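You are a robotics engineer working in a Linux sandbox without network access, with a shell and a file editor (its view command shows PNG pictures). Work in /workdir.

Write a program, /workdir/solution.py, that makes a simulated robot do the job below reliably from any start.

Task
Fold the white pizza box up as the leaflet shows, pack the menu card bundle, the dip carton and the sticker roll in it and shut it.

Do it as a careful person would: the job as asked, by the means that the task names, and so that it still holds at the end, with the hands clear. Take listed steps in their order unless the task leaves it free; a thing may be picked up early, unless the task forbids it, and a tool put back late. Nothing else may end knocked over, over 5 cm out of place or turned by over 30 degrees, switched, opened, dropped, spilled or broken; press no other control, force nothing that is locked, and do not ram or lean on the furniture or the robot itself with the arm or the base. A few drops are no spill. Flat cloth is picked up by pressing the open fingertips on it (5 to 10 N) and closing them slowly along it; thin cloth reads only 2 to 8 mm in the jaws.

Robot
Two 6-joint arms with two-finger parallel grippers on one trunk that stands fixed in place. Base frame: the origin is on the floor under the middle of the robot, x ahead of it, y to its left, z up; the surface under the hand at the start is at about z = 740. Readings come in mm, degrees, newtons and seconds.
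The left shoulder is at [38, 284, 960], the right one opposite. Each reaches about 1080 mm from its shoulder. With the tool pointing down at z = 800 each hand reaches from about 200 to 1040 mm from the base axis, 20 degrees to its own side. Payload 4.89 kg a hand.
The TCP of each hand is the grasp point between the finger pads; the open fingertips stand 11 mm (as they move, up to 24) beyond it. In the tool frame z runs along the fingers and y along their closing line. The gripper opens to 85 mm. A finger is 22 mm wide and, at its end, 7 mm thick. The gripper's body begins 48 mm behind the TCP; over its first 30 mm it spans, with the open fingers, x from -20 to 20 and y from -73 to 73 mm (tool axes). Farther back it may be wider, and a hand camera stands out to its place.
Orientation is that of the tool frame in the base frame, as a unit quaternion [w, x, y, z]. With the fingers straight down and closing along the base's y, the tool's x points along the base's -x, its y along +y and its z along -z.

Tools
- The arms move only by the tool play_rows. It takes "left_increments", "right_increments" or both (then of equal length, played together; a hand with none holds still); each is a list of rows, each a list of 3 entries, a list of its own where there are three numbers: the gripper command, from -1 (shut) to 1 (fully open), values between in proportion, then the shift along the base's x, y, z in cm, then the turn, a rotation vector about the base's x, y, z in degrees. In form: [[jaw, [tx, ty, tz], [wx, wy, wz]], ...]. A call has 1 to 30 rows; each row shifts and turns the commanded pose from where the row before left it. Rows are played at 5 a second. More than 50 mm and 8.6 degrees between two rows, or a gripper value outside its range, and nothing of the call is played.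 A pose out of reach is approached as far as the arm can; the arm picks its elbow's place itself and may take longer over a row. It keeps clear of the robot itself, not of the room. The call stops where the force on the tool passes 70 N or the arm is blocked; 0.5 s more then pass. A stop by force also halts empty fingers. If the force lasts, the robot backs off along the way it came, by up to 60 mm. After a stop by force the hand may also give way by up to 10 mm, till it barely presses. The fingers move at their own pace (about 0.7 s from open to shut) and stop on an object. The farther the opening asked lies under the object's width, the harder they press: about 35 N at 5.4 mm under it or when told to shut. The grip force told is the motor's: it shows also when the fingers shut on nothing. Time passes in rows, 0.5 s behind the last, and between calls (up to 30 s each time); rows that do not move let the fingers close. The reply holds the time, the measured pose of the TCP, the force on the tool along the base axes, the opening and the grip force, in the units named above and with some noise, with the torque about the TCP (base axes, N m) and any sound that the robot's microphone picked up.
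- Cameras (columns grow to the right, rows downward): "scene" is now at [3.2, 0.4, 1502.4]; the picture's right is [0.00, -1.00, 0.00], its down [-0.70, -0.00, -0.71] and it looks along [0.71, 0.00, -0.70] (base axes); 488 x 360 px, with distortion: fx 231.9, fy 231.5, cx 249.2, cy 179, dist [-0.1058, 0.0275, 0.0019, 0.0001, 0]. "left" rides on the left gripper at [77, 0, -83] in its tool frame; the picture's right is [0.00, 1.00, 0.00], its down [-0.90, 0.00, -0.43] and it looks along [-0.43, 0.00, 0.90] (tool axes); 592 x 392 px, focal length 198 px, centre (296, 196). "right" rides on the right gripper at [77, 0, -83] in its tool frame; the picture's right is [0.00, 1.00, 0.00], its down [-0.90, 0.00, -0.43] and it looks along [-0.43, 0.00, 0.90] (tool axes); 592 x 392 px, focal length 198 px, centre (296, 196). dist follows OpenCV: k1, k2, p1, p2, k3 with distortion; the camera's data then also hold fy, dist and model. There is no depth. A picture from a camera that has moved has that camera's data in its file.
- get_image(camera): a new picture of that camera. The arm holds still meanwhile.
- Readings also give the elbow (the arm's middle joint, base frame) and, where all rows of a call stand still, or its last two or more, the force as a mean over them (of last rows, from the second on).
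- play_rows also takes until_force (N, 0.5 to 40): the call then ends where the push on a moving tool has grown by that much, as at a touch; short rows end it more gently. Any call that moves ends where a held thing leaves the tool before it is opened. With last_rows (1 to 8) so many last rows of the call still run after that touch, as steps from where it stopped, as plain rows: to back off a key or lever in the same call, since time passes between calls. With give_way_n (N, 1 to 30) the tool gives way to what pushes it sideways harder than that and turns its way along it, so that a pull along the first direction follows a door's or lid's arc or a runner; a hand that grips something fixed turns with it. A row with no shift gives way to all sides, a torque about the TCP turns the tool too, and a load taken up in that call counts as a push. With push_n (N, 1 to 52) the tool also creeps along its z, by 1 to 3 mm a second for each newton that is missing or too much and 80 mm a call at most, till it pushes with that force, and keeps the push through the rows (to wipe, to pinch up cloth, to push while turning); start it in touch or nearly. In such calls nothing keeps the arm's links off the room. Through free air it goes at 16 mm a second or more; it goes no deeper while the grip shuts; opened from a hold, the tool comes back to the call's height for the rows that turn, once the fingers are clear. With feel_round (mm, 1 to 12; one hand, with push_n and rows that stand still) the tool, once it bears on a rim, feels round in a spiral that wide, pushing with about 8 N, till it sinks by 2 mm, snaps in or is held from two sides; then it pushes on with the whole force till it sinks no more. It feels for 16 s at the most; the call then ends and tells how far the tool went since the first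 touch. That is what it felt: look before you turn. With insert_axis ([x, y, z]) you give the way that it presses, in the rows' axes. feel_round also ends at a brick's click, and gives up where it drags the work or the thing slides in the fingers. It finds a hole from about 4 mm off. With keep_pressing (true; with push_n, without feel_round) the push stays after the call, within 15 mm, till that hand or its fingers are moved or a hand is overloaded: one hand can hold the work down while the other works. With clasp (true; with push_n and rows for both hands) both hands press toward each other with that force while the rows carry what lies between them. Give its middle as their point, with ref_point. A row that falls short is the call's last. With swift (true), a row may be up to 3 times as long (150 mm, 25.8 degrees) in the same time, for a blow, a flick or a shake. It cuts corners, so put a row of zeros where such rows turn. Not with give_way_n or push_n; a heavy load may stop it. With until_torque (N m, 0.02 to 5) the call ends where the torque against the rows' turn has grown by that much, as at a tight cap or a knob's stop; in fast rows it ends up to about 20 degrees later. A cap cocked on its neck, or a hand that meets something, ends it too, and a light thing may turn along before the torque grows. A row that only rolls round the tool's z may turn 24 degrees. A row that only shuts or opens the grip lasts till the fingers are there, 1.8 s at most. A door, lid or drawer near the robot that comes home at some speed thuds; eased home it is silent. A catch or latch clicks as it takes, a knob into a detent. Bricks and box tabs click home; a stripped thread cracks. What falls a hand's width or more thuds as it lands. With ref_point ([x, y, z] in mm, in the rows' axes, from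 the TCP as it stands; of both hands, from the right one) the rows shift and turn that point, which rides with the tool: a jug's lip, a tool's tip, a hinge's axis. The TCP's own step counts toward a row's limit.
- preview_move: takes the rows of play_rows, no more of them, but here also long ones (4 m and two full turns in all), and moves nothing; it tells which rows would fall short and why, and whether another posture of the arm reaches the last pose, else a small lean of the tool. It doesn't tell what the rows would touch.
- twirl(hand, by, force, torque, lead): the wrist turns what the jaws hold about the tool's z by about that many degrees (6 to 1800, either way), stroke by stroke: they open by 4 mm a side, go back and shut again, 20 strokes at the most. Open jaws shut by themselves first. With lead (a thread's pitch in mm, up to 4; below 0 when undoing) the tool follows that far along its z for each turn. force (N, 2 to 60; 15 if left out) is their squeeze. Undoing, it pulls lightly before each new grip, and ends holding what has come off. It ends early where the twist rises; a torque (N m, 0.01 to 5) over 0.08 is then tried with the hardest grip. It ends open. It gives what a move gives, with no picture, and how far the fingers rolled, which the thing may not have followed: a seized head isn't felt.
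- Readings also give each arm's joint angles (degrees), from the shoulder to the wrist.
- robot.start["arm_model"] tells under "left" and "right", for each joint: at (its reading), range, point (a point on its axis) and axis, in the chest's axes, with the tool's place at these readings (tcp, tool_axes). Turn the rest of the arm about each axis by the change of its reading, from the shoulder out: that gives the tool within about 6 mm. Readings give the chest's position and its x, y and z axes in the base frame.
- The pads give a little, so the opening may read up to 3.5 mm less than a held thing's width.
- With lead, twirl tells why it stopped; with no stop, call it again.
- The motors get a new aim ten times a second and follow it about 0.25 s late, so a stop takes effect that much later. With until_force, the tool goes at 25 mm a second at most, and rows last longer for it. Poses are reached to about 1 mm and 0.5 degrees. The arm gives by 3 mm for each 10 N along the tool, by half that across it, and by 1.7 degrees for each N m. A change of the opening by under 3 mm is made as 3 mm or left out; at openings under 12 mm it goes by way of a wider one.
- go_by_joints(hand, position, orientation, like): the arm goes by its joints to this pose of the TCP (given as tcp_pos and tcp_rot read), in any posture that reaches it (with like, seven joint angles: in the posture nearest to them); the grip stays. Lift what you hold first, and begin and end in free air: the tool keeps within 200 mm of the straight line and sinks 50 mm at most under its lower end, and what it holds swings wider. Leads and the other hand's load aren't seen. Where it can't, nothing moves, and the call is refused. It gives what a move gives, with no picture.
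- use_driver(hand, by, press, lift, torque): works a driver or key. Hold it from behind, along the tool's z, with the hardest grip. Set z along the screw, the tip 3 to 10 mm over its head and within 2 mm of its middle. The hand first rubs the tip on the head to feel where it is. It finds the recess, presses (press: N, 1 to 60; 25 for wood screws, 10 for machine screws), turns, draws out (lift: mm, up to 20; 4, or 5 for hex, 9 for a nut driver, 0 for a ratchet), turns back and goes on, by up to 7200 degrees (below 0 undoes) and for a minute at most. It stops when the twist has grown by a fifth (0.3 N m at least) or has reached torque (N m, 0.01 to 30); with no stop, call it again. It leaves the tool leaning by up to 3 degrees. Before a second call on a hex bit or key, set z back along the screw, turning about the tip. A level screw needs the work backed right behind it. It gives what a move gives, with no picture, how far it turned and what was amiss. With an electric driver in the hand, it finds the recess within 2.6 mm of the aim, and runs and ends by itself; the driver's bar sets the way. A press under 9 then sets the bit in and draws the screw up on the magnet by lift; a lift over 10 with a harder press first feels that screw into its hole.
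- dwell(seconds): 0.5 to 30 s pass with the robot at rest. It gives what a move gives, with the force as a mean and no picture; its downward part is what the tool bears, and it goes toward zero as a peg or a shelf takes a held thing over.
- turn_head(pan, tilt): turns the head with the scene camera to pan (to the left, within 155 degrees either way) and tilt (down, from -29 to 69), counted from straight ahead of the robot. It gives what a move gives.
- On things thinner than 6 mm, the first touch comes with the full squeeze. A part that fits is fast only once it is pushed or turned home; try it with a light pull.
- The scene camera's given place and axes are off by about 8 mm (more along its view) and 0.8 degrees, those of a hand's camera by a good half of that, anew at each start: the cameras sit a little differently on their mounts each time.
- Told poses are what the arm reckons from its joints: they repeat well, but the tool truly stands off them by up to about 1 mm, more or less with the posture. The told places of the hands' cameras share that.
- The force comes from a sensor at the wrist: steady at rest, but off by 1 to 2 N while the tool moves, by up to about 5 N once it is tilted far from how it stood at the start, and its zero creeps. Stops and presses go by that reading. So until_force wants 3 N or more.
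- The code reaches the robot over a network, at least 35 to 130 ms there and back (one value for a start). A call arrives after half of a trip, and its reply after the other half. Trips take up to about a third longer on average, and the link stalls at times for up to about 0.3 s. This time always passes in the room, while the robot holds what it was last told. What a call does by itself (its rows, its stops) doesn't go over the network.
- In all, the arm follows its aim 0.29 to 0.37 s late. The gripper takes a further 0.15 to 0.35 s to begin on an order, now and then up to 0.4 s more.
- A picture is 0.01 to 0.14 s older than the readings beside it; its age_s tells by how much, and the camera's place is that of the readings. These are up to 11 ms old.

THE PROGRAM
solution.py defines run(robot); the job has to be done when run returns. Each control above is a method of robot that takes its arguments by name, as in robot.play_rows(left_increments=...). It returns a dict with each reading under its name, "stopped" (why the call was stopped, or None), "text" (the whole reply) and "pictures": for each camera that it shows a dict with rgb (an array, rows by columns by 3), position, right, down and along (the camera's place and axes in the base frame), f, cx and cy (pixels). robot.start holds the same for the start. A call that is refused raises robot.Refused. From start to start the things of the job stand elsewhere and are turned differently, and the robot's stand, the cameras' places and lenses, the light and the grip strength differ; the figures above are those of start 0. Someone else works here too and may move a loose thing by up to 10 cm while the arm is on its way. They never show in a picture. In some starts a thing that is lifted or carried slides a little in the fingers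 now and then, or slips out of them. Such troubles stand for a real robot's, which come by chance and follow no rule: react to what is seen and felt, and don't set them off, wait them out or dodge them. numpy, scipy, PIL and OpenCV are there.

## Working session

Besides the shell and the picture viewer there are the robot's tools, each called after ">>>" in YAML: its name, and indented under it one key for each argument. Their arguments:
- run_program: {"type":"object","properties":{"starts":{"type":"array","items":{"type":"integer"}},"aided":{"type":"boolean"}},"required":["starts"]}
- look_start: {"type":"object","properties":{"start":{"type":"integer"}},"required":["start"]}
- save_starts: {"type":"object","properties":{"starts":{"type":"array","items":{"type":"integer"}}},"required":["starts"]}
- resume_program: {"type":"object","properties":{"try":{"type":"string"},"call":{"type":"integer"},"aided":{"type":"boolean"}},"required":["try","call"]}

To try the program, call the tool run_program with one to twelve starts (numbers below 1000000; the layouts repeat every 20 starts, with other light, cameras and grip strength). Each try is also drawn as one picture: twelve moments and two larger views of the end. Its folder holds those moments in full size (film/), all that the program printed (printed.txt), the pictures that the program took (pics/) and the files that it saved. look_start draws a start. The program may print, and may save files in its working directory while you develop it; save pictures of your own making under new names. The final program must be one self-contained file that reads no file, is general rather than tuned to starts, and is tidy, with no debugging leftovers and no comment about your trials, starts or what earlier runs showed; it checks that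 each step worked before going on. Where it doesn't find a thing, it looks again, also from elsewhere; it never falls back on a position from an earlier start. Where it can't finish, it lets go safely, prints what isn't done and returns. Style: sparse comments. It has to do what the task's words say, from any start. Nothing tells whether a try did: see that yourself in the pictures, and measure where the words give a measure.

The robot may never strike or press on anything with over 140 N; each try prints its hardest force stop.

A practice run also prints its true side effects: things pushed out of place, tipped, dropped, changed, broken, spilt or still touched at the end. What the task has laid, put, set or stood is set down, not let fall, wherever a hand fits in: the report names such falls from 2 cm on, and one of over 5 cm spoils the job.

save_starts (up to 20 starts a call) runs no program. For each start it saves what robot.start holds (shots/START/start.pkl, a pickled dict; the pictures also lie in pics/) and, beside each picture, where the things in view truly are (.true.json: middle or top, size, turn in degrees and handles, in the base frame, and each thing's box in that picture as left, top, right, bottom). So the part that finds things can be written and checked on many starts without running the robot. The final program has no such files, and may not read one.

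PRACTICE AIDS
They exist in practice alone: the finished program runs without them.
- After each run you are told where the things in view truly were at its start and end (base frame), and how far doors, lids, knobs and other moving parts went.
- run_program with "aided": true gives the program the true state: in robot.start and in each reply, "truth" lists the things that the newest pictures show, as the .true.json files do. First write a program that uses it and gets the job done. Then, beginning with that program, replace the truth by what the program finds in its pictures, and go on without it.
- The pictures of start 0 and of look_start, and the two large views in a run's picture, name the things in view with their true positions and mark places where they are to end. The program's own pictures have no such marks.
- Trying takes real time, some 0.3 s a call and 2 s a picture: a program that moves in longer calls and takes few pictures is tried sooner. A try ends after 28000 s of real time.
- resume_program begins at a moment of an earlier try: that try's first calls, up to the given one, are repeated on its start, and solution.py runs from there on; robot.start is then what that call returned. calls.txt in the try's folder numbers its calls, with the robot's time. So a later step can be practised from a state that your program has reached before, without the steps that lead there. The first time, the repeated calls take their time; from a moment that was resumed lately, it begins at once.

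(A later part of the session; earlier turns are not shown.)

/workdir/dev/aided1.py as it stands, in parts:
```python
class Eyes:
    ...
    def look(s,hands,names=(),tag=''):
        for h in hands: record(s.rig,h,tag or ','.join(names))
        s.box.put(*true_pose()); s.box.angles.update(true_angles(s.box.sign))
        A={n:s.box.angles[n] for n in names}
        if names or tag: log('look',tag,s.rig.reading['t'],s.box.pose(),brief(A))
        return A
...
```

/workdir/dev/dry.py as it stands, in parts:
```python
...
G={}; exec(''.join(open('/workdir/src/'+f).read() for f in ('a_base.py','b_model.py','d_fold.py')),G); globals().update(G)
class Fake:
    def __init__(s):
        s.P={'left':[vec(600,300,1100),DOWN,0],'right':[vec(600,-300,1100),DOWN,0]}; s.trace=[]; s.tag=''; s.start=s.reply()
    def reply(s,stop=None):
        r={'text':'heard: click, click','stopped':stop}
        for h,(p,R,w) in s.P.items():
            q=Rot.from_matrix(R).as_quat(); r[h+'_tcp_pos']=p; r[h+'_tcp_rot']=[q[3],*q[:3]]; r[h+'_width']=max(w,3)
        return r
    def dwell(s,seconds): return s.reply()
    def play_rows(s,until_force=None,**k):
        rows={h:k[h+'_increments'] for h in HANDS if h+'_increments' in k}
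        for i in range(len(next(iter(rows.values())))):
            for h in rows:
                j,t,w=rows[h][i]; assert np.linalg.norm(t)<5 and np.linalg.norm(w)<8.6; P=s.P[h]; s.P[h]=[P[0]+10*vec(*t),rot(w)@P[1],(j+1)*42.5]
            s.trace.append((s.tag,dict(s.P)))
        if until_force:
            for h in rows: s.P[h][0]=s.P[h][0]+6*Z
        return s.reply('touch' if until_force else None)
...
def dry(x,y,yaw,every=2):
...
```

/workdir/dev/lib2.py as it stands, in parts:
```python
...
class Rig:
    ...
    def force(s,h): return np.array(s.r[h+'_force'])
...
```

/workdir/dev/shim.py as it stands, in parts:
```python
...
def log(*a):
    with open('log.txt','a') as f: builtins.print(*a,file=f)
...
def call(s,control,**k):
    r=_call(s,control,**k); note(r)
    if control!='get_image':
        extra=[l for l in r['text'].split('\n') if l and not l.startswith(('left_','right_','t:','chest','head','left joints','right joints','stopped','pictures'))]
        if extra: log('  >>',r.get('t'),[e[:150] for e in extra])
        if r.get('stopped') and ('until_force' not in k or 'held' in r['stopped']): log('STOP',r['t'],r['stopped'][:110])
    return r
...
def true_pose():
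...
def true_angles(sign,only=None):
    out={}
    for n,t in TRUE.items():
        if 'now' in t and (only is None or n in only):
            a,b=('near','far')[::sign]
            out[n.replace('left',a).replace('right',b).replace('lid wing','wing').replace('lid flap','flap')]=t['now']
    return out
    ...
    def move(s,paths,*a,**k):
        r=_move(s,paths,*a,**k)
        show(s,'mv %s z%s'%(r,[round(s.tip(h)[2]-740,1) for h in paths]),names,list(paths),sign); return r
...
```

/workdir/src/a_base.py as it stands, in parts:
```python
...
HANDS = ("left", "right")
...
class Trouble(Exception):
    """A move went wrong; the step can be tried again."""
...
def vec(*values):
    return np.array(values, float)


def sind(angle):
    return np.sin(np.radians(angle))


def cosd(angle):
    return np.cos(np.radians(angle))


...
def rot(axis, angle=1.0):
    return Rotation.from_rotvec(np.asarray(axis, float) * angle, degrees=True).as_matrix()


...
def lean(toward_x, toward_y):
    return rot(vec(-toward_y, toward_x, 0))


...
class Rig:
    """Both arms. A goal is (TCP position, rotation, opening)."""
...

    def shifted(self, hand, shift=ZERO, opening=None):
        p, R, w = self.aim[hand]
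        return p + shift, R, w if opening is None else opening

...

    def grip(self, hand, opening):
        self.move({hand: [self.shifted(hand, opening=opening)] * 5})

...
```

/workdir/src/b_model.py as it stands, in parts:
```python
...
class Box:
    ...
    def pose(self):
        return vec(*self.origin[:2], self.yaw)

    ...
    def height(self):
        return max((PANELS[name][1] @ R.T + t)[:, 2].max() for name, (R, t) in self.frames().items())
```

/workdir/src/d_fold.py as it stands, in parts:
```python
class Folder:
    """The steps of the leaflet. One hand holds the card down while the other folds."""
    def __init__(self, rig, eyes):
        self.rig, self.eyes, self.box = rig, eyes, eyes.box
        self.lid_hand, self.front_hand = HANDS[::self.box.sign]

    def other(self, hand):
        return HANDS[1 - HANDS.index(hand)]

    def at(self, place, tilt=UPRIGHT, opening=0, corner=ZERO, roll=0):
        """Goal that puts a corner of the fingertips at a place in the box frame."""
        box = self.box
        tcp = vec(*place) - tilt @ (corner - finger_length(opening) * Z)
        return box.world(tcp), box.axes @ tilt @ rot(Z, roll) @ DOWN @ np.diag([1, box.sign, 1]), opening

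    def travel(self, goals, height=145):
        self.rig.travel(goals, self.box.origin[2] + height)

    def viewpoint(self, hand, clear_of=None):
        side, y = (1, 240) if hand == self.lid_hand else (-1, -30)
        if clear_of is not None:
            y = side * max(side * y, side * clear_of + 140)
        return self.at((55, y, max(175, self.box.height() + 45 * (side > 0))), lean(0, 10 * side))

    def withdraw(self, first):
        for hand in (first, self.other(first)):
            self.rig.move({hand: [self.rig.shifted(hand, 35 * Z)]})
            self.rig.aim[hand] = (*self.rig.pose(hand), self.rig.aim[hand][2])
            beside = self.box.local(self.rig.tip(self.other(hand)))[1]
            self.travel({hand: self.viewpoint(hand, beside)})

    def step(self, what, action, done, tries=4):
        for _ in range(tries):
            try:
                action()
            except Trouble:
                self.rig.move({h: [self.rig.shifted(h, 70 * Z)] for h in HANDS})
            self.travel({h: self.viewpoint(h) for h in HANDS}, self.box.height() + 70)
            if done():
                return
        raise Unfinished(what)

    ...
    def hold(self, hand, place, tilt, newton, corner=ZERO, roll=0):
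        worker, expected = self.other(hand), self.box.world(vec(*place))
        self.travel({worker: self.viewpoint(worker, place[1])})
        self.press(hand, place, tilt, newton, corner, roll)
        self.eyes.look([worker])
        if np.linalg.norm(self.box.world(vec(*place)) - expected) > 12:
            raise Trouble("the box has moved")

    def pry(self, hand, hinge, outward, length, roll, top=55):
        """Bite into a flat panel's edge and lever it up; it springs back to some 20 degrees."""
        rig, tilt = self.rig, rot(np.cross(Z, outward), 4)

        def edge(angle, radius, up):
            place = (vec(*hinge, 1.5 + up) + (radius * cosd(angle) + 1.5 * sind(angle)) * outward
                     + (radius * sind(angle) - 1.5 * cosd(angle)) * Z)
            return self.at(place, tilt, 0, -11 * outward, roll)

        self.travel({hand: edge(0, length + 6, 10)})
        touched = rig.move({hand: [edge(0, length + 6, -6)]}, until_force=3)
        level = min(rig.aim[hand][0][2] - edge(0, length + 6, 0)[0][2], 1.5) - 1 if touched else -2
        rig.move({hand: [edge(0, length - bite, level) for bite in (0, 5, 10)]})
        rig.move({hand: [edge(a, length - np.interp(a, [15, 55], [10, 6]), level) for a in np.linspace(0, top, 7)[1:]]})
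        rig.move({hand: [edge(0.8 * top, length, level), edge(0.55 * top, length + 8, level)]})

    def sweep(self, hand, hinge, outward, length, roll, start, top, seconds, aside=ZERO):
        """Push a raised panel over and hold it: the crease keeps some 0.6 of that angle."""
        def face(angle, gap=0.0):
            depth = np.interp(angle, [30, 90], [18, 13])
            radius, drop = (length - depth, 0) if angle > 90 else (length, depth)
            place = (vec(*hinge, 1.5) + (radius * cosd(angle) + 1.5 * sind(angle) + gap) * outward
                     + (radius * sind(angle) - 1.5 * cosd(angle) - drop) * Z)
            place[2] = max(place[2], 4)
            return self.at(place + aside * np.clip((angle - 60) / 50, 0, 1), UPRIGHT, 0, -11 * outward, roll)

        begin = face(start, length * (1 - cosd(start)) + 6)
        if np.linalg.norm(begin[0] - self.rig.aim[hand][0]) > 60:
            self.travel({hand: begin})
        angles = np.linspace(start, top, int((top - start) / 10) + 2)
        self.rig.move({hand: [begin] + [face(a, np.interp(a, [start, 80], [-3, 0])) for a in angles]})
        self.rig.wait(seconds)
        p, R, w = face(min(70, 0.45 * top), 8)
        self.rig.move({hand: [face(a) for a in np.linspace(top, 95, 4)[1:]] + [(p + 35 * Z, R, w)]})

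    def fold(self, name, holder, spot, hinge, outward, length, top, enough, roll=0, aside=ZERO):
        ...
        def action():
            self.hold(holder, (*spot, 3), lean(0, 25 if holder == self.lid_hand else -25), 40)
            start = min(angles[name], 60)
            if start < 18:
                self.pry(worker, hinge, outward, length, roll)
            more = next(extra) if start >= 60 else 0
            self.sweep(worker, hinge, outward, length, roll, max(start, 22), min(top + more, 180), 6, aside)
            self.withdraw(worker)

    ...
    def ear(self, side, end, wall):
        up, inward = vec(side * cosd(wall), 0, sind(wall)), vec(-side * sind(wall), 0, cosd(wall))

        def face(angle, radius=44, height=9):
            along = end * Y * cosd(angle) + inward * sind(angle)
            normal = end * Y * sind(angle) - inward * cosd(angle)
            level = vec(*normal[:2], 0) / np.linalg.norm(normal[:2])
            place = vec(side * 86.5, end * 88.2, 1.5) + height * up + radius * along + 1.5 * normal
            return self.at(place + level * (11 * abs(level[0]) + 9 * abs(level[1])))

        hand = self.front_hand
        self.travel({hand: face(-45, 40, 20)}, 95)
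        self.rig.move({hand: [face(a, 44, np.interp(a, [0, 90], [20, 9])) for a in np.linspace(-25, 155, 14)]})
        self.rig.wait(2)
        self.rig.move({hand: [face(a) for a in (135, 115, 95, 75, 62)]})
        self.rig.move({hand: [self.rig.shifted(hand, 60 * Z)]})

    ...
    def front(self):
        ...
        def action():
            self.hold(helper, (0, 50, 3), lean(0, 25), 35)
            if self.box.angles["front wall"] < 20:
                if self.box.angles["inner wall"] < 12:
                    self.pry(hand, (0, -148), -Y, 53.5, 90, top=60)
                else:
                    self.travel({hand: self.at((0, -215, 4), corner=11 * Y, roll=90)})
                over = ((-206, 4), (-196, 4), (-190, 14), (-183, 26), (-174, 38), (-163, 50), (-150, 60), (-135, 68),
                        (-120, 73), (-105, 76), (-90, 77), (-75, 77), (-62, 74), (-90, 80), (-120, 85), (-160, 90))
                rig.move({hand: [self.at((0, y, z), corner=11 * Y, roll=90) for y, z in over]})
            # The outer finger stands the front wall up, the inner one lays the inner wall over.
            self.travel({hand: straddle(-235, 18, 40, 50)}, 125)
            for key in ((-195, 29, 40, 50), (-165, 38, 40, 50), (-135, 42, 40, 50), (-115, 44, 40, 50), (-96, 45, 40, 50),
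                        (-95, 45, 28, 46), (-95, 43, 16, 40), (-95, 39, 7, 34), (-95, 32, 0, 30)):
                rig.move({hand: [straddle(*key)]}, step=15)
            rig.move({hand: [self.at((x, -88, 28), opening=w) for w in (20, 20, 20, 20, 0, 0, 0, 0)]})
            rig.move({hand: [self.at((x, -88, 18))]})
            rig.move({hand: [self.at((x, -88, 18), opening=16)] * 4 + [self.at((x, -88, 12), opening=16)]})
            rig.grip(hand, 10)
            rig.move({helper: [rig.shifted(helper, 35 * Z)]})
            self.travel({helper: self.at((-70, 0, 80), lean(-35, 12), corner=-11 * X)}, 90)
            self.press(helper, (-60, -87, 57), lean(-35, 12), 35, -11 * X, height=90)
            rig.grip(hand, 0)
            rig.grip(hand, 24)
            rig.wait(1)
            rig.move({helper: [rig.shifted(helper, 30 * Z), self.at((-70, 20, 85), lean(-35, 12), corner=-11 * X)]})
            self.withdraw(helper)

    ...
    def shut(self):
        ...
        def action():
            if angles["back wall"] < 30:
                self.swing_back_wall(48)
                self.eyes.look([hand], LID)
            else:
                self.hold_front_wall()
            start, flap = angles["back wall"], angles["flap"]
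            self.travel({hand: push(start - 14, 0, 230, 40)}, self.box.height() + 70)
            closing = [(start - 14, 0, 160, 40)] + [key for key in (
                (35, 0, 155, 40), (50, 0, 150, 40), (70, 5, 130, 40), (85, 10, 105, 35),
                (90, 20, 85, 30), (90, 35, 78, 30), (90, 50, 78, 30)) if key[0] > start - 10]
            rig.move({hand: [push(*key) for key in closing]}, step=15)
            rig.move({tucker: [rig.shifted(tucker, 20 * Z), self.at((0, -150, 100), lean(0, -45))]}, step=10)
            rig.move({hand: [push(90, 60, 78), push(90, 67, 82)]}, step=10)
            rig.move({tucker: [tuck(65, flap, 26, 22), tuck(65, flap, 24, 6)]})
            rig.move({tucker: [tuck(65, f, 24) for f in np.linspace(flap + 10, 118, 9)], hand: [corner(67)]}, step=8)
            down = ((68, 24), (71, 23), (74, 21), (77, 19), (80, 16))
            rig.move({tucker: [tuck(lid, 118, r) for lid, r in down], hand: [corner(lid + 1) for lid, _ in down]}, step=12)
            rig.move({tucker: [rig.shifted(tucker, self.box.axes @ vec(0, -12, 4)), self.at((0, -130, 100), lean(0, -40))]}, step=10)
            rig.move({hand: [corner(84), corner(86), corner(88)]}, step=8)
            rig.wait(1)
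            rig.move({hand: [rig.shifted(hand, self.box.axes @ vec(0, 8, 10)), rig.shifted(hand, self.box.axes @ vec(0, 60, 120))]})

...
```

>>> resume_program:
  try: "040_start8"
  call: 26
  aided: true

```text
start 8: the program ran to its end; ended at 54 s after 15 calls; force stops 0; side effects: none; picture: runs/041_start8/film.png
truly, at the start (base frame, mm): white pizza box middle [773.0, -269.0, 741.0], turned 33.0 degrees; menu card bundle middle [690.0, 278.0, 749.0], turned 90.0 degrees; white pizza box inside top [772.0, -268.0, 743.0], turned 33.0 degrees; dip carton middle [726.0, -578.0, 752.0], turned 171.0 degrees; sticker roll middle [587.0, -523.0, 751.0], turned -121.0 degrees; white pizza box lid flap middle [586.0, 14.0, 741.0], turned to 0.0 degrees (shut 90.0, open 0.0); white pizza box right lid wing middle [729.0, -17.0, 741.0], turned to 0.0 degrees (shut 90.0, open 0.0); white pizza box lid middle [646.0, -76.0, 741.0], turned to 0.0 degrees (shut 90.0, open 0.0); white pizza box left lid wing middle [558.0, -130.0, 741.0], turned to 0.0 degrees (shut 90.0, open 0.0); white pizza box right back ear middle [802.0, -109.0, 741.0], turned to 0.0 degrees (shut 90.0, open 0.0); white pizza box back wall middle [708.0, -171.0, 741.0], turned to -0.0 degrees (shut 90.0, open 0.0); white pizza box left back ear middle [614.0, -233.0, 741.0], turned to 0.0 degrees (shut 90.0, open 0.0); white pizza box right side middle [867.0, -207.0, 741.0], turned to -0.0 degrees (shut 90.0, open 0.0); white pizza box left side middle [678.0, -332.0, 741.0], turned to 0.0 degrees (shut 90.0, open 0.0); white pizza box left front ear middle [743.0, -430.0, 741.0], turned to -0.0 degrees (shut 90.0, open 0.0)
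truly, at the end (base frame, mm): white pizza box middle [727.0, -133.0, 742.0], turned 2.0 degrees; menu card bundle middle [690.0, 278.0, 749.0], turned 90.0 degrees; white pizza box inside top [727.0, -131.0, 743.0], turned 2.0 degrees; dip carton middle [726.0, -578.0, 752.0], turned 171.0 degrees; sticker roll middle [587.0, -523.0, 751.0], turned -121.0 degrees; white pizza box front wall middle [732.0, -251.0, 742.0], turned to 0.1 degrees (shut 90.0, open 0.0); white pizza box right lid wing middle [819.0, 106.0, 742.0], turned to 0.1 degrees (shut 90.0, open 0.0); white pizza box wall top middle [733.0, -281.0, 742.0], turned to -0.0 degrees (shut 90.0, open 0.0); white pizza box right front ear middle [845.0, -246.0, 742.0], turned to 0.0 degrees (shut 90.0, open 0.0); white pizza box lid middle [717.0, 98.0, 741.0], turned to -0.0 degrees (shut 90.0, open 0.0); white pizza box inner wall middle [734.0, -310.0, 742.0], turned to 0.0 degrees (shut 90.0, open 0.0); white pizza box lid flap middle [712.0, 206.0, 742.0], turned to 0.0 degrees (shut 90.0, open 0.0); white pizza box right side middle [840.0, -128.0, 742.0], turned to 0.0 degrees (shut 90.0, open 0.0); white pizza box back wall middle [722.0, -15.0, 742.0], turned to -0.0 degrees (shut 90.0, open 0.0); white pizza box right back ear middle [835.0, -11.0, 742.0], turned to 0.1 degrees (shut 90.0, open 0.0); white pizza box left lid wing middle [614.0, 97.0, 742.0], turned to 0.0 degrees (shut 90.0, open 0.0)
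truly, parts that move: white pizza box lid flap turns from 90 (shut) to 0 (open) degrees: 0 at the start, 0 to 0 on the way, 0 at the end; white pizza box right lid wing turns from 90 (shut) to 0 (open) degrees: 0 at the start, 0 to 0.1 on the way, 0.1 at the end; white pizza box lid turns from 90 (shut) to 0 (open) degrees: 0 at the start, 0 to 0 on the way, -0 at the end; white pizza box left lid wing turns from 90 (shut) to 0 (open) degrees: 0 at the start, 0 to 0 on the way, 0 at the end; white pizza box right back ear turns from 90 (shut) to 0 (open) degrees: 0 at the start, 0 to 0.1 on the way, 0.1 at the end; white pizza box back wall turns from 90 (shut) to 0 (open) degrees: -0 at the start, -0 to -0 on the way, -0 at the end; white pizza box left back ear turns from 90 (shut) to 0 (open) degrees: 0 at the start, 0 to 0 on the way, 0 at the end; white pizza box right side turns from 90 (shut) to 0 (open) degrees: -0 at the start, -0 to -0 on the way, 0 at the end
```

```bash
cd /workdir; dev/last
```

```text
== /workdir/runs/041_start8
mv False z[np.float64(174.9)] t 31.9 | r e[-0. 0.1 -0.1] F[-0.2 0.3 0.6] w0.0 | 
mv False z[np.float64(22.7)] t 34.2 | l e[-0.2 0.5 -0.3] F[0.3 0.2 0.4] w0.0 | ns=0
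mv True z[np.float64(3.8)] t 36.0 | l e[0. 0. 0.] F[ 0.1 -0.1 1.6] w0.0 | ns=0
mv False z[np.float64(2.3)] t 37.6 | l e[ 1.8 -1. -1.7] F[-2.1 0. 38.1] w0.0 | ns=0
mv False z[np.float64(9.1)] t 41.1 | r e[-0.6 -0.7 -0.2] F[0.1 0.3 0. ] w0.0 | ns=0
mv True z[np.float64(0.1)] t 42.5 | r e[0. 0. 0.] F[-1.5 0.8 2.6] w0.0 | ns=0
mv False z[np.float64(0.1)] t 43.8 | r e[-5.6 0.2 1.1] F[-17.8 -1.5 7.6] w0.0 | ns=-0
mv False z[np.float64(38.2)] t 45.7 | r e[ 0.3 -0.3 -0.4] F[-0.4 -0.4 -0.2] w0.0 | ns=0
mv False z[np.float64(30.5)] t 46.8 | r e[-0.2 0.1 0.2] F[-0.4 0. 0.2] w0.0 | ns=0
mv False z[np.float64(64.9)] t 47.7 | r e[ 0.4 -0.3 -0.4] F[-0.1 0.3 -0.2] w0.0 | ns=0
mv False z[np.float64(175.4)] t 50.2 | r e[-0.9 0.7 0.4] F[-0.2 0. 0.4] w0.0 | ns=0
mv False z[np.float64(13.3)] t 51.1 | l e[ -0.5 0.1 -25.5] F[ 0.3 0.1 -0.5] w0.0 | ns=0
mv False z[np.float64(175.8)] t 53.6 | l e[ 0.3 -0.5 0.8] F[ 0.2 -1. -0.3] w0.0 | ns=0
```

```bash
cd /workdir
cat > dev/t1.py <<'EOF'
def run(robot):
    rig=Rig(robot); rig.call('get_image',camera='right'); eyes=Eyes(rig); F=Folder(rig,eyes); box=eyes.box
    F.hold(F.lid_hand,(45,25,3),lean(0,25),50); hand=F.front_hand
    hinge,outward,length=(-86.5,25),-X,53.5
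    for t,bite,press,step in ((4,10,1,45),(4,10,1,1.5),(0,10,1,45),(0,10,1,1.5),(2,10,1,45),(0,14,1,45),(4,14,1,45),(-2,12,1,45),(0,12,0,45),(8,12,1,45)):
        tilt=rot(np.cross(Z,outward),t)
        def edge(angle, radius, up):
            place = (vec(*hinge, 1.5 + up) + (radius * cosd(angle) + 1.5 * sind(angle)) * outward + (radius * sind(angle) - 1.5 * cosd(angle)) * Z)
            return F.at(place, tilt, 0, -11 * outward)
        F.travel({hand:edge(0,length+6,8)},30); eyes.look([hand])
        rig.move({hand:[edge(0,length+6,-8)]},until_force=3)
        level=rig.aim[hand][0][2]-edge(0,length+6,0)[0][2]-press
        rig.move({hand:[edge(0,length-b,level) for b in (0,bite/2,bite)]})
        out=[f'lv{level:.1f} F{vec(*rig.reading[hand+"_force"])[::2]}']
        for a in (3,6,9,12):
            rig.move({hand:[edge(a,length-bite,level)]},step=step)
            out.append('%.1f %s'%(true_angles(1)['near side'],vec(*rig.reading[hand+'_force'])[::2]))
        rig.move({hand:[edge(a,length-b,level+1) for a,b in ((8,bite),(4,bite),(1,bite),(1,-8))]}) if true_angles(1)['near side']>2 else rig.move({hand:[edge(12,length+8,level)]})
        log((t,bite,press,step),*out,'rest',true_angles(1)['near side'],true_pose())
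EOF
cat src/a_base.py src/b_model.py src/d_fold.py dev/shim.py dev/aided1.py dev/t1.py > solution.py
```

```text
(no output)
```

>>> resume_program:
  try: "040_start8"
  call: 26
  aided: true

```text
start 8: the program ran to its end; ended at 134 s after 96 calls; force stops 0; side effects: pizza is still touched; picture: runs/042_start8/film.png
truly, at the start (base frame, mm): white pizza box middle [773.0, -269.0, 741.0], turned 33.0 degrees; menu card bundle middle [690.0, 278.0, 749.0], turned 90.0 degrees; white pizza box inside top [772.0, -268.0, 743.0], turned 33.0 degrees; dip carton middle [726.0, -578.0, 752.0], turned 171.0 degrees; sticker roll middle [587.0, -523.0, 751.0], turned -121.0 degrees; white pizza box lid flap middle [586.0, 14.0, 741.0], turned to 0.0 degrees (shut 90.0, open 0.0); white pizza box right lid wing middle [729.0, -17.0, 741.0], turned to 0.0 degrees (shut 90.0, open 0.0); white pizza box lid middle [646.0, -76.0, 741.0], turned to 0.0 degrees (shut 90.0, open 0.0); white pizza box left lid wing middle [558.0, -130.0, 741.0], turned to 0.0 degrees (shut 90.0, open 0.0); white pizza box right back ear middle [802.0, -109.0, 741.0], turned to 0.0 degrees (shut 90.0, open 0.0); white pizza box back wall middle [708.0, -171.0, 741.0], turned to -0.0 degrees (shut 90.0, open 0.0); white pizza box left back ear middle [614.0, -233.0, 741.0], turned to 0.0 degrees (shut 90.0, open 0.0); white pizza box right side middle [867.0, -207.0, 741.0], turned to -0.0 degrees (shut 90.0, open 0.0); white pizza box left side middle [678.0, -332.0, 741.0], turned to 0.0 degrees (shut 90.0, open 0.0); white pizza box left front ear middle [743.0, -430.0, 741.0], turned to -0.0 degrees (shut 90.0, open 0.0)
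truly, at the end (base frame, mm): white pizza box middle [732.0, -133.0, 741.0], turned 2.0 degrees; menu card bundle middle [690.0, 278.0, 749.0], turned 90.0 degrees; white pizza box inside top [732.0, -131.0, 743.0], turned 2.0 degrees; white pizza box left side middle [619.0, -137.0, 742.0], turned to 1.1 degrees (shut 90.0, open 0.0); white pizza box right side middle [845.0, -128.0, 742.0], turned to 0.0 degrees (shut 90.0, open 0.0); white pizza box back wall middle [727.0, -15.0, 741.0], turned to 0.0 degrees (shut 90.0, open 0.0); white pizza box left back ear middle [614.0, -20.0, 742.0], turned to 0.0 degrees (shut 90.0, open 0.0); white pizza box right back ear middle [840.0, -11.0, 742.0], turned to 0.0 degrees (shut 90.0, open 0.0); white pizza box left front ear middle [624.0, -255.0, 742.0], turned to 0.0 degrees (shut 90.0, open 0.0); white pizza box front wall middle [737.0, -251.0, 742.0], turned to 0.0 degrees (shut 90.0, open 0.0); white pizza box right front ear middle [850.0, -246.0, 742.0], turned to 0.0 degrees (shut 90.0, open 0.0); white pizza box wall top middle [738.0, -281.0, 742.0], turned to -0.0 degrees (shut 90.0, open 0.0); white pizza box lid middle [722.0, 98.0, 742.0], turned to -0.0 degrees (shut 90.0, open 0.0); white pizza box right lid wing middle [825.0, 106.0, 742.0], turned to 0.0 degrees (shut 90.0, open 0.0); white pizza box inner wall middle [739.0, -310.0, 742.0], turned to -0.0 degrees (shut 90.0, open 0.0); white pizza box left lid wing middle [620.0, 98.0, 742.0], turned to 0.0 degrees (shut 90.0, open 0.0)
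truly, parts that move: white pizza box lid flap turns from 90 (shut) to 0 (open) degrees: 0 at the start, 0 to 0 on the way, 0 at the end; white pizza box right lid wing turns from 90 (shut) to 0 (open) degrees: 0 at the start, 0 to 0.1 on the way, 0 at the end; white pizza box lid turns from 90 (shut) to 0 (open) degrees: 0 at the start, 0 to 0 on the way, -0 at the end; white pizza box left lid wing turns from 90 (shut) to 0 (open) degrees: 0 at the start, 0 to 0 on the way, 0 at the end; white pizza box right back ear turns from 90 (shut) to 0 (open) degrees: 0 at the start, 0 to 0 on the way, 0 at the end; white pizza box back wall turns from 90 (shut) to 0 (open) degrees: -0 at the start, -0 to -0 on the way, 0 at the end; white pizza box left back ear turns from 90 (shut) to 0 (open) degrees: 0 at the start, 0 to 0 on the way, 0 at the end; white pizza box right side turns from 90 (shut) to 0 (open) degrees: -0 at the start, -0 to -0 on the way, 0 at the end
```

```bash
cd /workdir; dev/last
```

```text
== /workdir/runs/042_start8
(4, 10, 1, 45) lv-0.1 F[-21.2 8.1] 0.0 [-19.6 1.3] 1.4 [-19.6 -0.5] 4.1 [-19.5 -0.8] 6.4 [-18.2 -0.7] rest 0.6 [ 727.4 -133.7 2.1]
(4, 10, 1, 1.5) lv0.2 F[-25. 9.5] -0.0 [-24.4 4.8] 0.8 [-23. -0.2] 3.4 [-20.3 -0.8] 6.2 [-19.2 -0.5] rest 0.4 [ 728.6 -133.6 2.2]
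(0, 10, 1, 45) lv-1.5 F[-27.4 10.8] 0.3 [-23.6 4.9] 0.3 [-22.6 -0.1] 3.5 [-22.2 -0.3] 5.5 [-22. 0.] rest 0.7 [ 729.4 -133.6 2.2]
(0, 10, 1, 1.5) lv-1.4 F[-27.7 10.5] 0.7 [-23.4 4.3] 0.7 [-25.2 0. ] 3.0 [-22.8 -0.3] 5.4 [-21.8 -0.4] rest 0.9 [ 729.6 -133.4 2.2]
(2, 10, 1, 45) lv-0.6 F[-24.6 6.9] 0.1 [-24.5 2.6] 1.1 [-22.9 -0.2] 4.0 [-22.6 -0.3] 6.1 [-21.3 -0.2] rest 1.0 [ 730.4 -133.4 2.2]
(0, 14, 1, 45) lv-1.4 F[-37. 12.1] 0.9 [-33. 6.2] 0.9 [-31.5 1.6] 2.6 [-31.5 0.4] 4.7 [-31.6 0.6] rest 1.2 [ 731. -133.4 2.4]
(4, 14, 1, 45) lv0.0 F[-34.7 10.6] 0.3 [-34.1 5.8] 0.4 [-33.4 1.1] 2.0 [-32.6 0.1] 4.5 [-30.7 0.3] rest 1.4 [ 731.9 -133.2 2.5]
(-2, 12, 1, 45) lv-1.6 F[-33.7 12.3] 1.3 [-30.1 6.6] 1.3 [-28.7 1.9] 3.3 [-29. 0.3] 6.3 [-30.8 1.1] rest 1.3 [ 731.9 -132.7 2.5]
(0, 12, 0, 45) lv-0.3 F[-31.1 9. ] 1.0 [-30.2 4.1] 1.8 [-29.1 0.2] 4.3 [-29.2 0.5] 6.8 [-28.4 0.7] rest 1.2 [ 731.8 -132.6 2.4]
(8, 12, 1, 45) lv1.8 F[-28.9 9.9] 0.4 [-26.6 3.7] 1.0 [-24.8 -0.2] 3.8 [-24.4 0.4] 6.1 [-24.9 0.3] rest 1.1 [ 731.8 -132.6 2.4]
```

```bash
cd /workdir; cat > dev/t1.py <<'EOF'
def run(robot):
    rig=Rig(robot); rig.call('get_image',camera='right'); eyes=Eyes(rig); F=Folder(rig,eyes); box=eyes.box
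    for name,holder,spot,hinge,outward,length,bite,t,angs in (
        ('near side',F.lid_hand,(45,25),(-86.5,25),-X,53.5,10,4,range(6,56,6)),
        ('far side',F.lid_hand,(-45,25),(86.5,25),X,53.5,14,6,range(6,56,6)),
        ('near wing',F.front_hand,(45,225),(-82,225),-X,44,14,6,range(6,56,6)),
        ('far wing',F.front_hand,(-45,225),(82,225),X,44,14,6,(54,))):
        F.hold(holder,(*spot,3),lean(0,25 if holder==F.lid_hand else -25),50); hand=F.other(holder)
        tilt=rot(np.cross(Z,outward),t)
        def edge(angle, radius, up):
            place = (vec(*hinge, 1.5 + up) + (radius * cosd(angle) + 1.5 * sind(angle)) * outward + (radius * sind(angle) - 1.5 * cosd(angle)) * Z)
            return F.at(place, tilt, 0, -11 * outward)
        F.travel({hand:edge(0,length+6,8)}); eyes.look([hand])
        rig.move({hand:[edge(0,length+6,-8)]},until_force=3)
        level=rig.aim[hand][0][2]-edge(0,length+6,0)[0][2]-1
        rig.move({hand:[edge(0,length-b,level) for b in (0,bite/2,bite)]})
        out=[f'lv{level:.1f} F{vec(*rig.reading[hand+"_force"])[::2]}']; a0=0
        for a in angs:
            rig.move({hand:[edge(b,length-bite,level) for b in np.arange(a0+6,a+1,6)]}); a0=a
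            f=vec(*rig.reading[hand+'_force']); A=true_angles(1)[name]; u=outward*cosd(A)+Z*sind(A); v=-outward*sind(A)+Z*cosd(A)
            out.append('%d:%.0f N%.0f T%.1f'%(a,A,f@u,-f@v))
        rig.move({hand:[edge(44,length,level),edge(30,length+8,level)]})
        log(name,*out,'rest',true_angles(1)[name],true_pose())
        F.withdraw(hand)
EOF
cat src/a_base.py src/b_model.py src/d_fold.py dev/shim.py dev/aided1.py dev/t1.py > solution.py; sed -i 's/cut -c1-240/cut -c1-300/' dev/last
```

```text
(no output)
```

>>> resume_program:
  try: "040_start8"
  call: 26
  aided: true

```text
start 8: the program ran to its end; ended at 145 s after 85 calls; force stops 0; side effects: none; picture: runs/043_start8/film.png
truly, at the start (base frame, mm): white pizza box middle [773.0, -269.0, 741.0], turned 33.0 degrees; menu card bundle middle [690.0, 278.0, 749.0], turned 90.0 degrees; white pizza box inside top [772.0, -268.0, 743.0], turned 33.0 degrees; dip carton middle [726.0, -578.0, 752.0], turned 171.0 degrees; sticker roll middle [587.0, -523.0, 751.0], turned -121.0 degrees; white pizza box lid flap middle [586.0, 14.0, 741.0], turned to 0.0 degrees (shut 90.0, open 0.0); white pizza box right lid wing middle [729.0, -17.0, 741.0], turned to 0.0 degrees (shut 90.0, open 0.0); white pizza box lid middle [646.0, -76.0, 741.0], turned to 0.0 degrees (shut 90.0, open 0.0); white pizza box left lid wing middle [558.0, -130.0, 741.0], turned to 0.0 degrees (shut 90.0, open 0.0); white pizza box right back ear middle [802.0, -109.0, 741.0], turned to 0.0 degrees (shut 90.0, open 0.0); white pizza box back wall middle [708.0, -171.0, 741.0], turned to -0.0 degrees (shut 90.0, open 0.0); white pizza box left back ear middle [614.0, -233.0, 741.0], turned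 to 0.0 degrees (shut 90.0, open 0.0); white pizza box right side middle [867.0, -207.0, 741.0], turned to -0.0 degrees (shut 90.0, open 0.0); white pizza box left side middle [678.0, -332.0, 741.0], turned to 0.0 degrees (shut 90.0, open 0.0); white pizza box left front ear middle [743.0, -430.0, 741.0], turned to -0.0 degrees (shut 90.0, open 0.0)
truly, at the end (base frame, mm): white pizza box middle [721.0, -134.0, 742.0], turned 2.0 degrees; menu card bundle middle [690.0, 278.0, 749.0], turned 90.0 degrees; white pizza box inside top [720.0, -133.0, 743.0], turned 2.0 degrees; white pizza box lid flap middle [706.0, 205.0, 742.0], turned to 0.1 degrees (shut 90.0, open 0.0); white pizza box right side middle [834.0, -129.0, 742.0], turned to 0.0 degrees (shut 90.0, open 0.0); white pizza box front wall middle [726.0, -252.0, 742.0], turned to 0.0 degrees (shut 90.0, open 0.0); white pizza box right front ear middle [839.0, -247.0, 742.0], turned to 0.1 degrees (shut 90.0, open 0.0); white pizza box wall top middle [727.0, -282.0, 742.0], turned to -0.0 degrees (shut 90.0, open 0.0); white pizza box right lid wing middle [812.0, 105.0, 749.0], turned to 20.6 degrees (shut 90.0, open 0.0); white pizza box lid middle [710.0, 97.0, 741.0], turned to 0.0 degrees (shut 90.0, open 0.0); white pizza box inner wall middle [728.0, -312.0, 742.0], turned to -0.0 degrees (shut 90.0, open 0.0); white pizza box left side middle [609.0, -139.0, 750.0], turned to 19.3 degrees (shut 90.0, open 0.0); white pizza box right back ear middle [828.0, -12.0, 742.0], turned to 0.1 degrees (shut 90.0, open 0.0); white pizza box back wall middle [715.0, -16.0, 742.0], turned to -0.0 degrees (shut 90.0, open 0.0); white pizza box left front ear middle [614.0, -257.0, 750.0], turned to 0.0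 degrees (shut 90.0, open 0.0); white pizza box left lid wing middle [609.0, 96.0, 747.0], turned to 16.7 degrees (shut 90.0, open 0.0)
truly, parts that move: white pizza box lid flap turns from 90 (shut) to 0 (open) degrees: 0 at the start, 0 to 0.1 on the way, 0.1 at the end; white pizza box right lid wing turns from 90 (shut) to 0 (open) degrees: 0 at the start, 0 to 49.3 on the way, 20.6 at the end; white pizza box lid turns from 90 (shut) to 0 (open) degrees: 0 at the start, 0 to 0.1 on the way, 0 at the end; white pizza box left lid wing turns from 90 (shut) to 0 (open) degrees: 0 at the start, 0 to 42.8 on the way, 16.7 at the end; white pizza box right back ear turns from 90 (shut) to 0 (open) degrees: 0 at the start, 0 to 0.1 on the way, 0.1 at the end; white pizza box back wall turns from 90 (shut) to 0 (open) degrees: -0 at the start, -0.1 to -0 on the way, -0 at the end; white pizza box left back ear turns from 90 (shut) to 0 (open) degrees: 0 at the start, 0 to 0 on the way, 0 at the end; white pizza box right side turns from 90 (shut) to 0 (open) degrees: -0 at the start, -0 to -0 on the way, 0 at the end
```

```bash
cd /workdir; dev/last
```

```text
== /workdir/runs/043_start8
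near side lv-0.2 F[-21.4 7.7] 6:1 N19 T0.9 12:6 N18 T3.0 18:11 N18 T4.5 24:16 N18 T5.5 30:21 N19 T5.5 36:28 N21 T5.5 42:35 N22 T5.2 48:41 N22 T5.0 54:47 N21 T4.7 rest 19.3 [ 727.6 -133.7 2.1]
far side lv1.0 F[2.6 4.6] 6:-0 N1 T-0.1 12:-0 N-0 T0.0 18:-0 N-0 T0.0 24:-0 N0 T0.0 30:-0 N-0 T0.4 36:-0 N-0 T0.2 42:-0 N-0 T0.2 48:0 N0 T0.3 54:0 N-0 T-0.3 rest 0.0 [ 722.3 -133.2 1.8]
near wing lv0.5 F[-28.6 7.8] 6:0 N26 T-1.6 12:4 N26 T2.1 18:7 N25 T3.3 24:12 N26 T5.1 30:16 N27 T5.4 36:22 N28 T5.8 42:29 N30 T5.6 48:36 N32 T5.0 54:43 N32 T5.4 rest 16.7 [ 726.4 -132.4 1.7]
far wing lv0.6 F[32.5 0.7] 54:49 N22 T5.1 rest 20.6 [ 720.2 -133.4 2.4]
```

```bash
cd /workdir
python - <<'EOF'
s=open('src/d_fold.py').read()
a=s.index("    def pry("); b=s.index("    def sweep(")
s=s[:a]+'''    def pry(self, hand, hinge, outward, length, roll, top=58):
        """Bite into a flat panel's edge and lever it up; it springs back to some 20 degrees."""
        rig, tilt = self.rig, rot(np.cross(Z, outward), 3)

        def edge(angle, bite, up):
            place = (vec(*hinge, 1.5 + up) + ((length - bite) * cosd(angle) + 1.5 * sind(angle)) * outward
                     + ((length - bite) * sind(angle) - 1.5 * cosd(angle)) * Z)
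            return self.at(place, tilt, 0, -11 * outward, roll)

        def thrust(angle):
            return rig.force(hand) @ self.box.axes @ (outward * cosd(angle) + Z * sind(angle))

        self.travel({hand: edge(0, -7, 10)})
        touched = rig.move({hand: [edge(0, -7, -7)]}, until_force=3)
        level = min(rig.aim[hand][0][2] - edge(0, -7, 0)[0][2], 1) - 2 if touched else -2
        rig.move({hand: [edge(0, bite, level) for bite in (0, 4, 8, 11)]})
        bite = 11 + np.clip((27 - thrust(0)) / 2.3, 0, 7)
        rig.move({hand: [edge(0, bite, level)]})
        if thrust(0) < 14:
            raise Trouble("no hold on the panel's edge")
        rig.move({hand: [edge(a, bite - np.interp(a, [35, top], [0, 4]), level) for a in np.linspace(0, top, 11)[1:]]})
        raised = thrust(top - 8) > 4
        rig.move({hand: [edge(0.8 * top, 0, level), edge(0.55 * top, -8, level)]})
        if not raised:
            raise Trouble("the panel slid off the finger")

'''+s[b:]
s=s.replace("lean(0, 25 if holder == self.lid_hand else -25), 40)","lean(0, 25 if holder == self.lid_hand else -25), 50)")
s=s.replace("self.hold(helper, (0, 50, 3), lean(0, 25), 35)","self.hold(helper, (0, 50, 3), lean(0, 25), 48)")
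s=s.replace("return self.at((55, y, max(175, self.box.height() + 45 * (side > 0))), lean(0, 10 * side))","return self.at((35, y, max(190, self.box.height() + 45 * (side > 0))), lean(6, 10 * side))")
s=s.replace("""            self.rig.move({hand: [self.rig.shifted(hand, 35 * Z)]})
            self.rig.aim[hand] = (*self.rig.pose(hand), self.rig.aim[hand][2])
""","""            self.rig.lift([hand], 40)
""")
s=s.replace("self.rig.move({h: [self.rig.shifted(h, 70 * Z)] for h in HANDS})","self.rig.lift(HANDS, 70)")
s=s.replace("rig.move({helper: [rig.shifted(helper, 35 * Z)]})","rig.lift([helper], 40)")
s=s.replace("rig.move({helper: [rig.shifted(helper, 30 * Z), self.at((-70, 20, 85), lean(-35, 12), corner=-11 * X)]})","rig.lift([helper], 35)\n            rig.move({helper: [self.at((-70, 20, 85), lean(-35, 12), corner=-11 * X)]})")
s=s.replace("rig.move({tucker: [rig.shifted(tucker, 20 * Z), self.at((0, -150, 100), lean(0, -45))]}, step=10)","rig.lift([tucker], 22)\n            rig.move({tucker: [self.at((0, -150, 100), lean(0, -45))]}, step=15)")
s=s.replace("self.rig.move({hand: [self.rig.shifted(hand, 60 * Z)]})","self.rig.lift([hand], 60)")
open('src/d_fold.py','w').write(s)
s=open('src/a_base.py').read()
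s=s.replace("    def shifted(",'''    def force(self, hand):
        return vec(*self.reading[hand + "_force"])

    def shifted(''')
s=s.replace("    def grip(",'''    def lift(self, hands, height):
        """Straight up and clear; a press leaves the aim off the true pose, so take that anew."""
        self.move({h: [self.shifted(h, height * Z)] for h in hands})
        for h in hands:
            self.aim[h] = (*self.pose(h), self.aim[h][2])

    def grip(''')
open('src/a_base.py','w').write(s)
s=open('dev/dry.py').read()
s=s.replace("r[h+'_width']=max(w,3)","r[h+'_width']=max(w,3); r[h+'_force']=Big()")
s=s.replace("class Fake:","class Thrust:\n    def __matmul__(s,o): return s if o.ndim==2 else 25.\nRig.force=lambda s,h: Thrust()\ndef Big(): return [0,0,0]\nclass Fake:")
open('dev/dry.py','w').write(s)
EOF
cat >> dev/shim.py <<'EOF'
Trouble.__init__=lambda s,*a: (log('TROUBLE',*a),Exception.__init__(s,*a))[1]
EOF
python dev/dry.py 700 -70 0;cat src/a_base.py src/b_model.py src/d_fold.py dev/shim.py dev/aided1.py > solution.py
```

```text
 161 finger-finger {'l': [38, 244, 214], 'r': [38, -34, 214]}
sides 30 cam-finger {'l': [42, 37, 19], 'r': [-63, -35, 47]}
ears 23 grip-finger {'l': [-2, 222, 21], 'r': [-68, 131, 42]}
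front 7 finger-cam {'l': [-67, -80, 112], 'r': [45, -88, 37]}
wings_and_flap 28 grip-cam {'l': [-63, 275, 35], 'r': [42, 207, 19]}
back_wall 130 finger-finger {'l': [0, 65, 266], 'r': [-2, -101, 71]}
shut 71 finger-finger {'l': [0, 59, 73], 'r': [0, -89, 106]}
```

>>> run_program:
  starts: [9]
  aided: true

```text
start 9: the program ran to its end; ended at 506 s after 289 calls; force stops 2, the hardest at 173 N; side effects: none; picture: runs/044_start9/film.png
truly, at the start (base frame, mm): white pizza box middle [697.0, 189.0, 741.0], turned -179.0 degrees; menu card bundle middle [703.0, 498.0, 749.0], turned 13.0 degrees; white pizza box inside top [697.0, 187.0, 743.0], turned -179.0 degrees; dip carton middle [840.0, -356.0, 752.0], turned 120.0 degrees; sticker roll middle [635.0, -256.0, 751.0], turned 156.0 degrees; white pizza box right front ear middle [581.0, 304.0, 741.0], turned to -0.0 degrees (shut 90.0, open 0.0); white pizza box front wall middle [694.0, 307.0, 741.0], turned to -0.0 degrees (shut 90.0, open 0.0); white pizza box right side middle [583.0, 187.0, 741.0], turned to 0.0 degrees (shut 90.0, open 0.0); white pizza box wall top middle [694.0, 337.0, 741.0], turned to -0.0 degrees (shut 90.0, open 0.0); white pizza box inner wall middle [693.0, 367.0, 741.0], turned to -0.0 degrees (shut 90.0, open 0.0); white pizza box left front ear middle [807.0, 309.0, 741.0], turned to -0.0 degrees (shut 90.0, open 0.0); white pizza box lid flap middle [704.0, -150.0, 741.0], turned to 0.0 degrees (shut 90.0, open 0.0); white pizza box left side middle [810.0, 191.0, 741.0], turned to 0.0 degrees (shut 90.0, open 0.0); white pizza box right back ear middle [586.0, 69.0, 741.0], turned to 0.0 degrees (shut 90.0, open 0.0); white pizza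 box back wall middle [699.0, 71.0, 741.0], turned to -0.0 degrees (shut 90.0, open 0.0); white pizza box right lid wing middle [599.0, -48.0, 741.0], turned to 0.0 degrees (shut 90.0, open 0.0)
truly, at the end (base frame, mm): white pizza box middle [695.0, 104.0, 741.0], turned 179.0 degrees; menu card bundle middle [703.0, 498.0, 749.0], turned 13.0 degrees; white pizza box inside top [694.0, 102.0, 743.0], turned 179.0 degrees; dip carton middle [840.0, -356.0, 752.0], turned 120.0 degrees; sticker roll middle [635.0, -264.0, 751.0], turned 160.0 degrees; white pizza box lid flap middle [688.0, -185.0, 870.0], turned to 42.6 degrees (shut 90.0, open 0.0); white pizza box left lid wing middle [768.0, -103.0, 816.0], turned to 100.6 degrees (shut 90.0, open 0.0); white pizza box lid middle [690.0, -110.0, 798.0], turned to 30.0 degrees (shut 90.0, open 0.0); white pizza box wall top middle [696.0, 192.0, 794.0], turned to 91.0 degrees (shut 90.0, open 0.0); white pizza box right lid wing middle [612.0, -100.0, 817.0], turned to 100.0 degrees (shut 90.0, open 0.0); white pizza box left side middle [781.0, 102.0, 768.0], turned to 89.4 degrees (shut 90.0, open 0.0); white pizza box inner wall middle [696.0, 189.0, 768.0], turned to 88.3 degrees (shut 90.0, open 0.0); white pizza box front wall middle [696.0, 196.0, 768.0], turned to 89.5 degrees (shut 90.0, open 0.0); white pizza box right front ear middle [639.0, 194.0, 768.0], turned to 89.6 degrees (shut 90.0, open 0.0); white pizza box left back ear middle [750.0, 11.0, 768.0], turned to 82.3 degrees (shut 90.0, open 0.0); white pizza box right side middle [608.0, 106.0, 768.0], turned to 89.4 degrees (shut 90.0, open 0.0)
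truly, parts that move: white pizza box right front ear turns from 90 (shut) to 0 (open) degrees: -0 at the start, -61.9 to 157.8 on the way, 89.6 at the end; white pizza box front wall turns from 90 (shut) to 0 (open) degrees: -0 at the start, -0.1 to 91 on the way, 89.5 at the end; white pizza box right side turns from 90 (shut) to 0 (open) degrees: 0 at the start, 0 to 155.8 on the way, 89.4 at the end; white pizza box wall top turns from 90 (shut) to 0 (open) degrees: -0 at the start, -0 to 91.5 on the way, 91 at the end; white pizza box inner wall turns from 90 (shut) to 0 (open) degrees: -0 at the start, -0 to 123.5 on the way, 88.3 at the end; white pizza box left front ear turns from 90 (shut) to 0 (open) degrees: -0 at the start, -32.3 to 145.5 on the way, 89.6 at the end; white pizza box lid flap turns from 90 (shut) to 0 (open) degrees: 0 at the start, 0 to 96.6 on the way, 42.6 at the end; white pizza box left side turns from 90 (shut) to 0 (open) degrees: 0 at the start, 0 to 147.9 on the way, 89.4 at the end
```

```bash
cd /workdir; dev/last | grep -v 'look calib'
```

```text
== /workdir/runs/044_start9
look survey 1.9 [ 696.6 189.2 -178.9] 
drag [ 696.7 189.4 -178.9] [-10. -59.4 -1.1]
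pressed t 19.9 | l e[ 0. 0.2 -0.3] F[-2.1 0. 9.1] w0.0 | r e[-0.2 -0.2 -0.4] F[-2.1 -0.3 8.7] w0.0 | 
dragged t 22.0 | l e[ 1. 1.2 -0.1] F[0.4 4.7 7. ] w0.0 | r e[ 1.2 1.4 -0.1] F[1.1 3.1 8.4] w0.0 | 
look drag 24.6 [689.7 129.6 179.7] 
drag [689.7 129.6 179.7] [-2.9 0.4 0.3]
look flat 25.8 [689.7 129.6 179.7] 
look 64.4 [690.9 128.2 179.5] ns=90
look 103.1 [688.2 126.9 180. ] fs=86
look 166.6 [693.8 126.4 178.9] nfe=88 nbe=88 ffe=81 fbe=82
STOP 215.2 stopped in row 1 (left hand): the held thing left the tool; the commanded pose is now the measured one
 >> 223.1 ['heard: click, click']
look 238.7 [694.4 126.9 178.6] fw=90 wt=90 iw=89
look 238.7 [694.4 126.9 178.6] fw=90 wt=90 iw=89
look 278.8 [694.6 129.4 178.4] nw=100
look 318.4 [694.1 130.6 178.3] fw=101
look 359.5 [695.8 133.8 178.1] flap=55
 >> 376.0 ['right hand out of reach, approached as far as the arm can: row 18 (row 18: joint 3 at its end (1 is at the shoulder); short by 12.0 mm and 0.0 degrees']
look 398.4 [692.2 103.7 178.2] bw=-0 lid=7 flap=55
 >> 413.6 ['right hand out of reach, approached as far as the arm can: row 18 (row 18: joint 3 at its end (1 is at the shoulder); short by 8.0 mm and 0.0 degrees)']
look 429.9 [692.2 100.4 178.5] bw=-0 lid=31 flap=50
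 >> 432.7 ['stops so far: 1, the hardest at 158 N']
STOP 432.7 stopped in row 12 (right hand): the force on the tool passed its limit at 158 N (the readings are from after t
TROUBLE stopped in row 12 (right hand): the force on the tool passed its limit at 158 N (the readings are from after the stop); the commanded pose is now the measured one
 >> 434.0 ['stops so far: 1, the hardest at 158 N']
 >> 436.5 ['stops so far: 1, the hardest at 158 N']
look 436.5 [693.2 103.1 178.7] bw=-0 lid=29 flap=50
 >> 438.6 ['stops so far: 1, the hardest at 158 N']
 >> 440.7 ['stops so far: 1, the hardest at 158 N']
 >> 442.5 ['stops so far: 1, the hardest at 158 N']
 >> 444.2 ['stops so far: 1, the hardest at 158 N']
 >> 446.4 ['stops so far: 1, the hardest at 158 N']
 >> 449.7 ['stops so far: 1, the hardest at 158 N']
 >> 453.1 ['stops so far: 1, the hardest at 158 N']
 >> 455.6 ['stops so far: 1, the hardest at 158 N']
 >> 458.7 ['stops so far: 1, the hardest at 158 N']
 >> 464.2 ['stops so far: 1, the hardest at 158 N']
 >> 466.1 ['stops so far: 1, the hardest at 158 N']
 >> 468.0 ['stops so far: 1, the hardest at 158 N']
look 468.0 [693.4 102. 178.6] bw=7 lid=32 flap=43
 >> 471.0 ['stops so far: 2, the hardest at 173 N']
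STOP 471.0 stopped in row 12 (right hand): the force on the tool passed its limit at 173 N (the readings are from after t
TROUBLE stopped in row 12 (right hand): the force on the tool passed its limit at 173 N (the readings are from after the stop); the commanded pose is now the measured one
 >> 472.1 ['stops so far: 2, the hardest at 173 N']
 >> 475.4 ['stops so far: 2, the hardest at 173 N']
look 475.4 [695.2 103.1 178.7] bw=7 lid=30 flap=43
 >> 476.6 ['stops so far: 2, the hardest at 173 N']
 >> 478.7 ['stops so far: 2, the hardest at 173 N']
 >> 480.6 ['stops so far: 2, the hardest at 173 N']
 >> 482.2 ['stops so far: 2, the hardest at 173 N']
 >> 483.8 ['stops so far: 2, the hardest at 173 N']
 >> 487.1 ['stops so far: 2, the hardest at 173 N']
TROUBLE the flap is not in the jaws
 >> 488.1 ['stops so far: 2, the hardest at 173 N']
 >> 490.6 ['stops so far: 2, the hardest at 173 N']
look 490.6 [694.8 103.8 178.7] bw=7 lid=30 flap=43
 >> 491.8 ['stops so far: 2, the hardest at 173 N']
 >> 493.9 ['stops so far: 2, the hardest at 173 N']
 >> 495.8 ['stops so far: 2, the hardest at 173 N']
 >> 497.4 ['stops so far: 2, the hardest at 173 N']
 >> 499.0 ['stops so far: 2, the hardest at 173 N']
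 >> 502.3 ['stops so far: 2, the hardest at 173 N']
TROUBLE the flap is not in the jaws
 >> 503.3 ['stops so far: 2, the hardest at 173 N']
 >> 505.6 ['stops so far: 2, the hardest at 173 N']
look 505.6 [694.6 104.1 178.9] bw=7 lid=30 flap=43
UNFINISHED the lid is not shut
```

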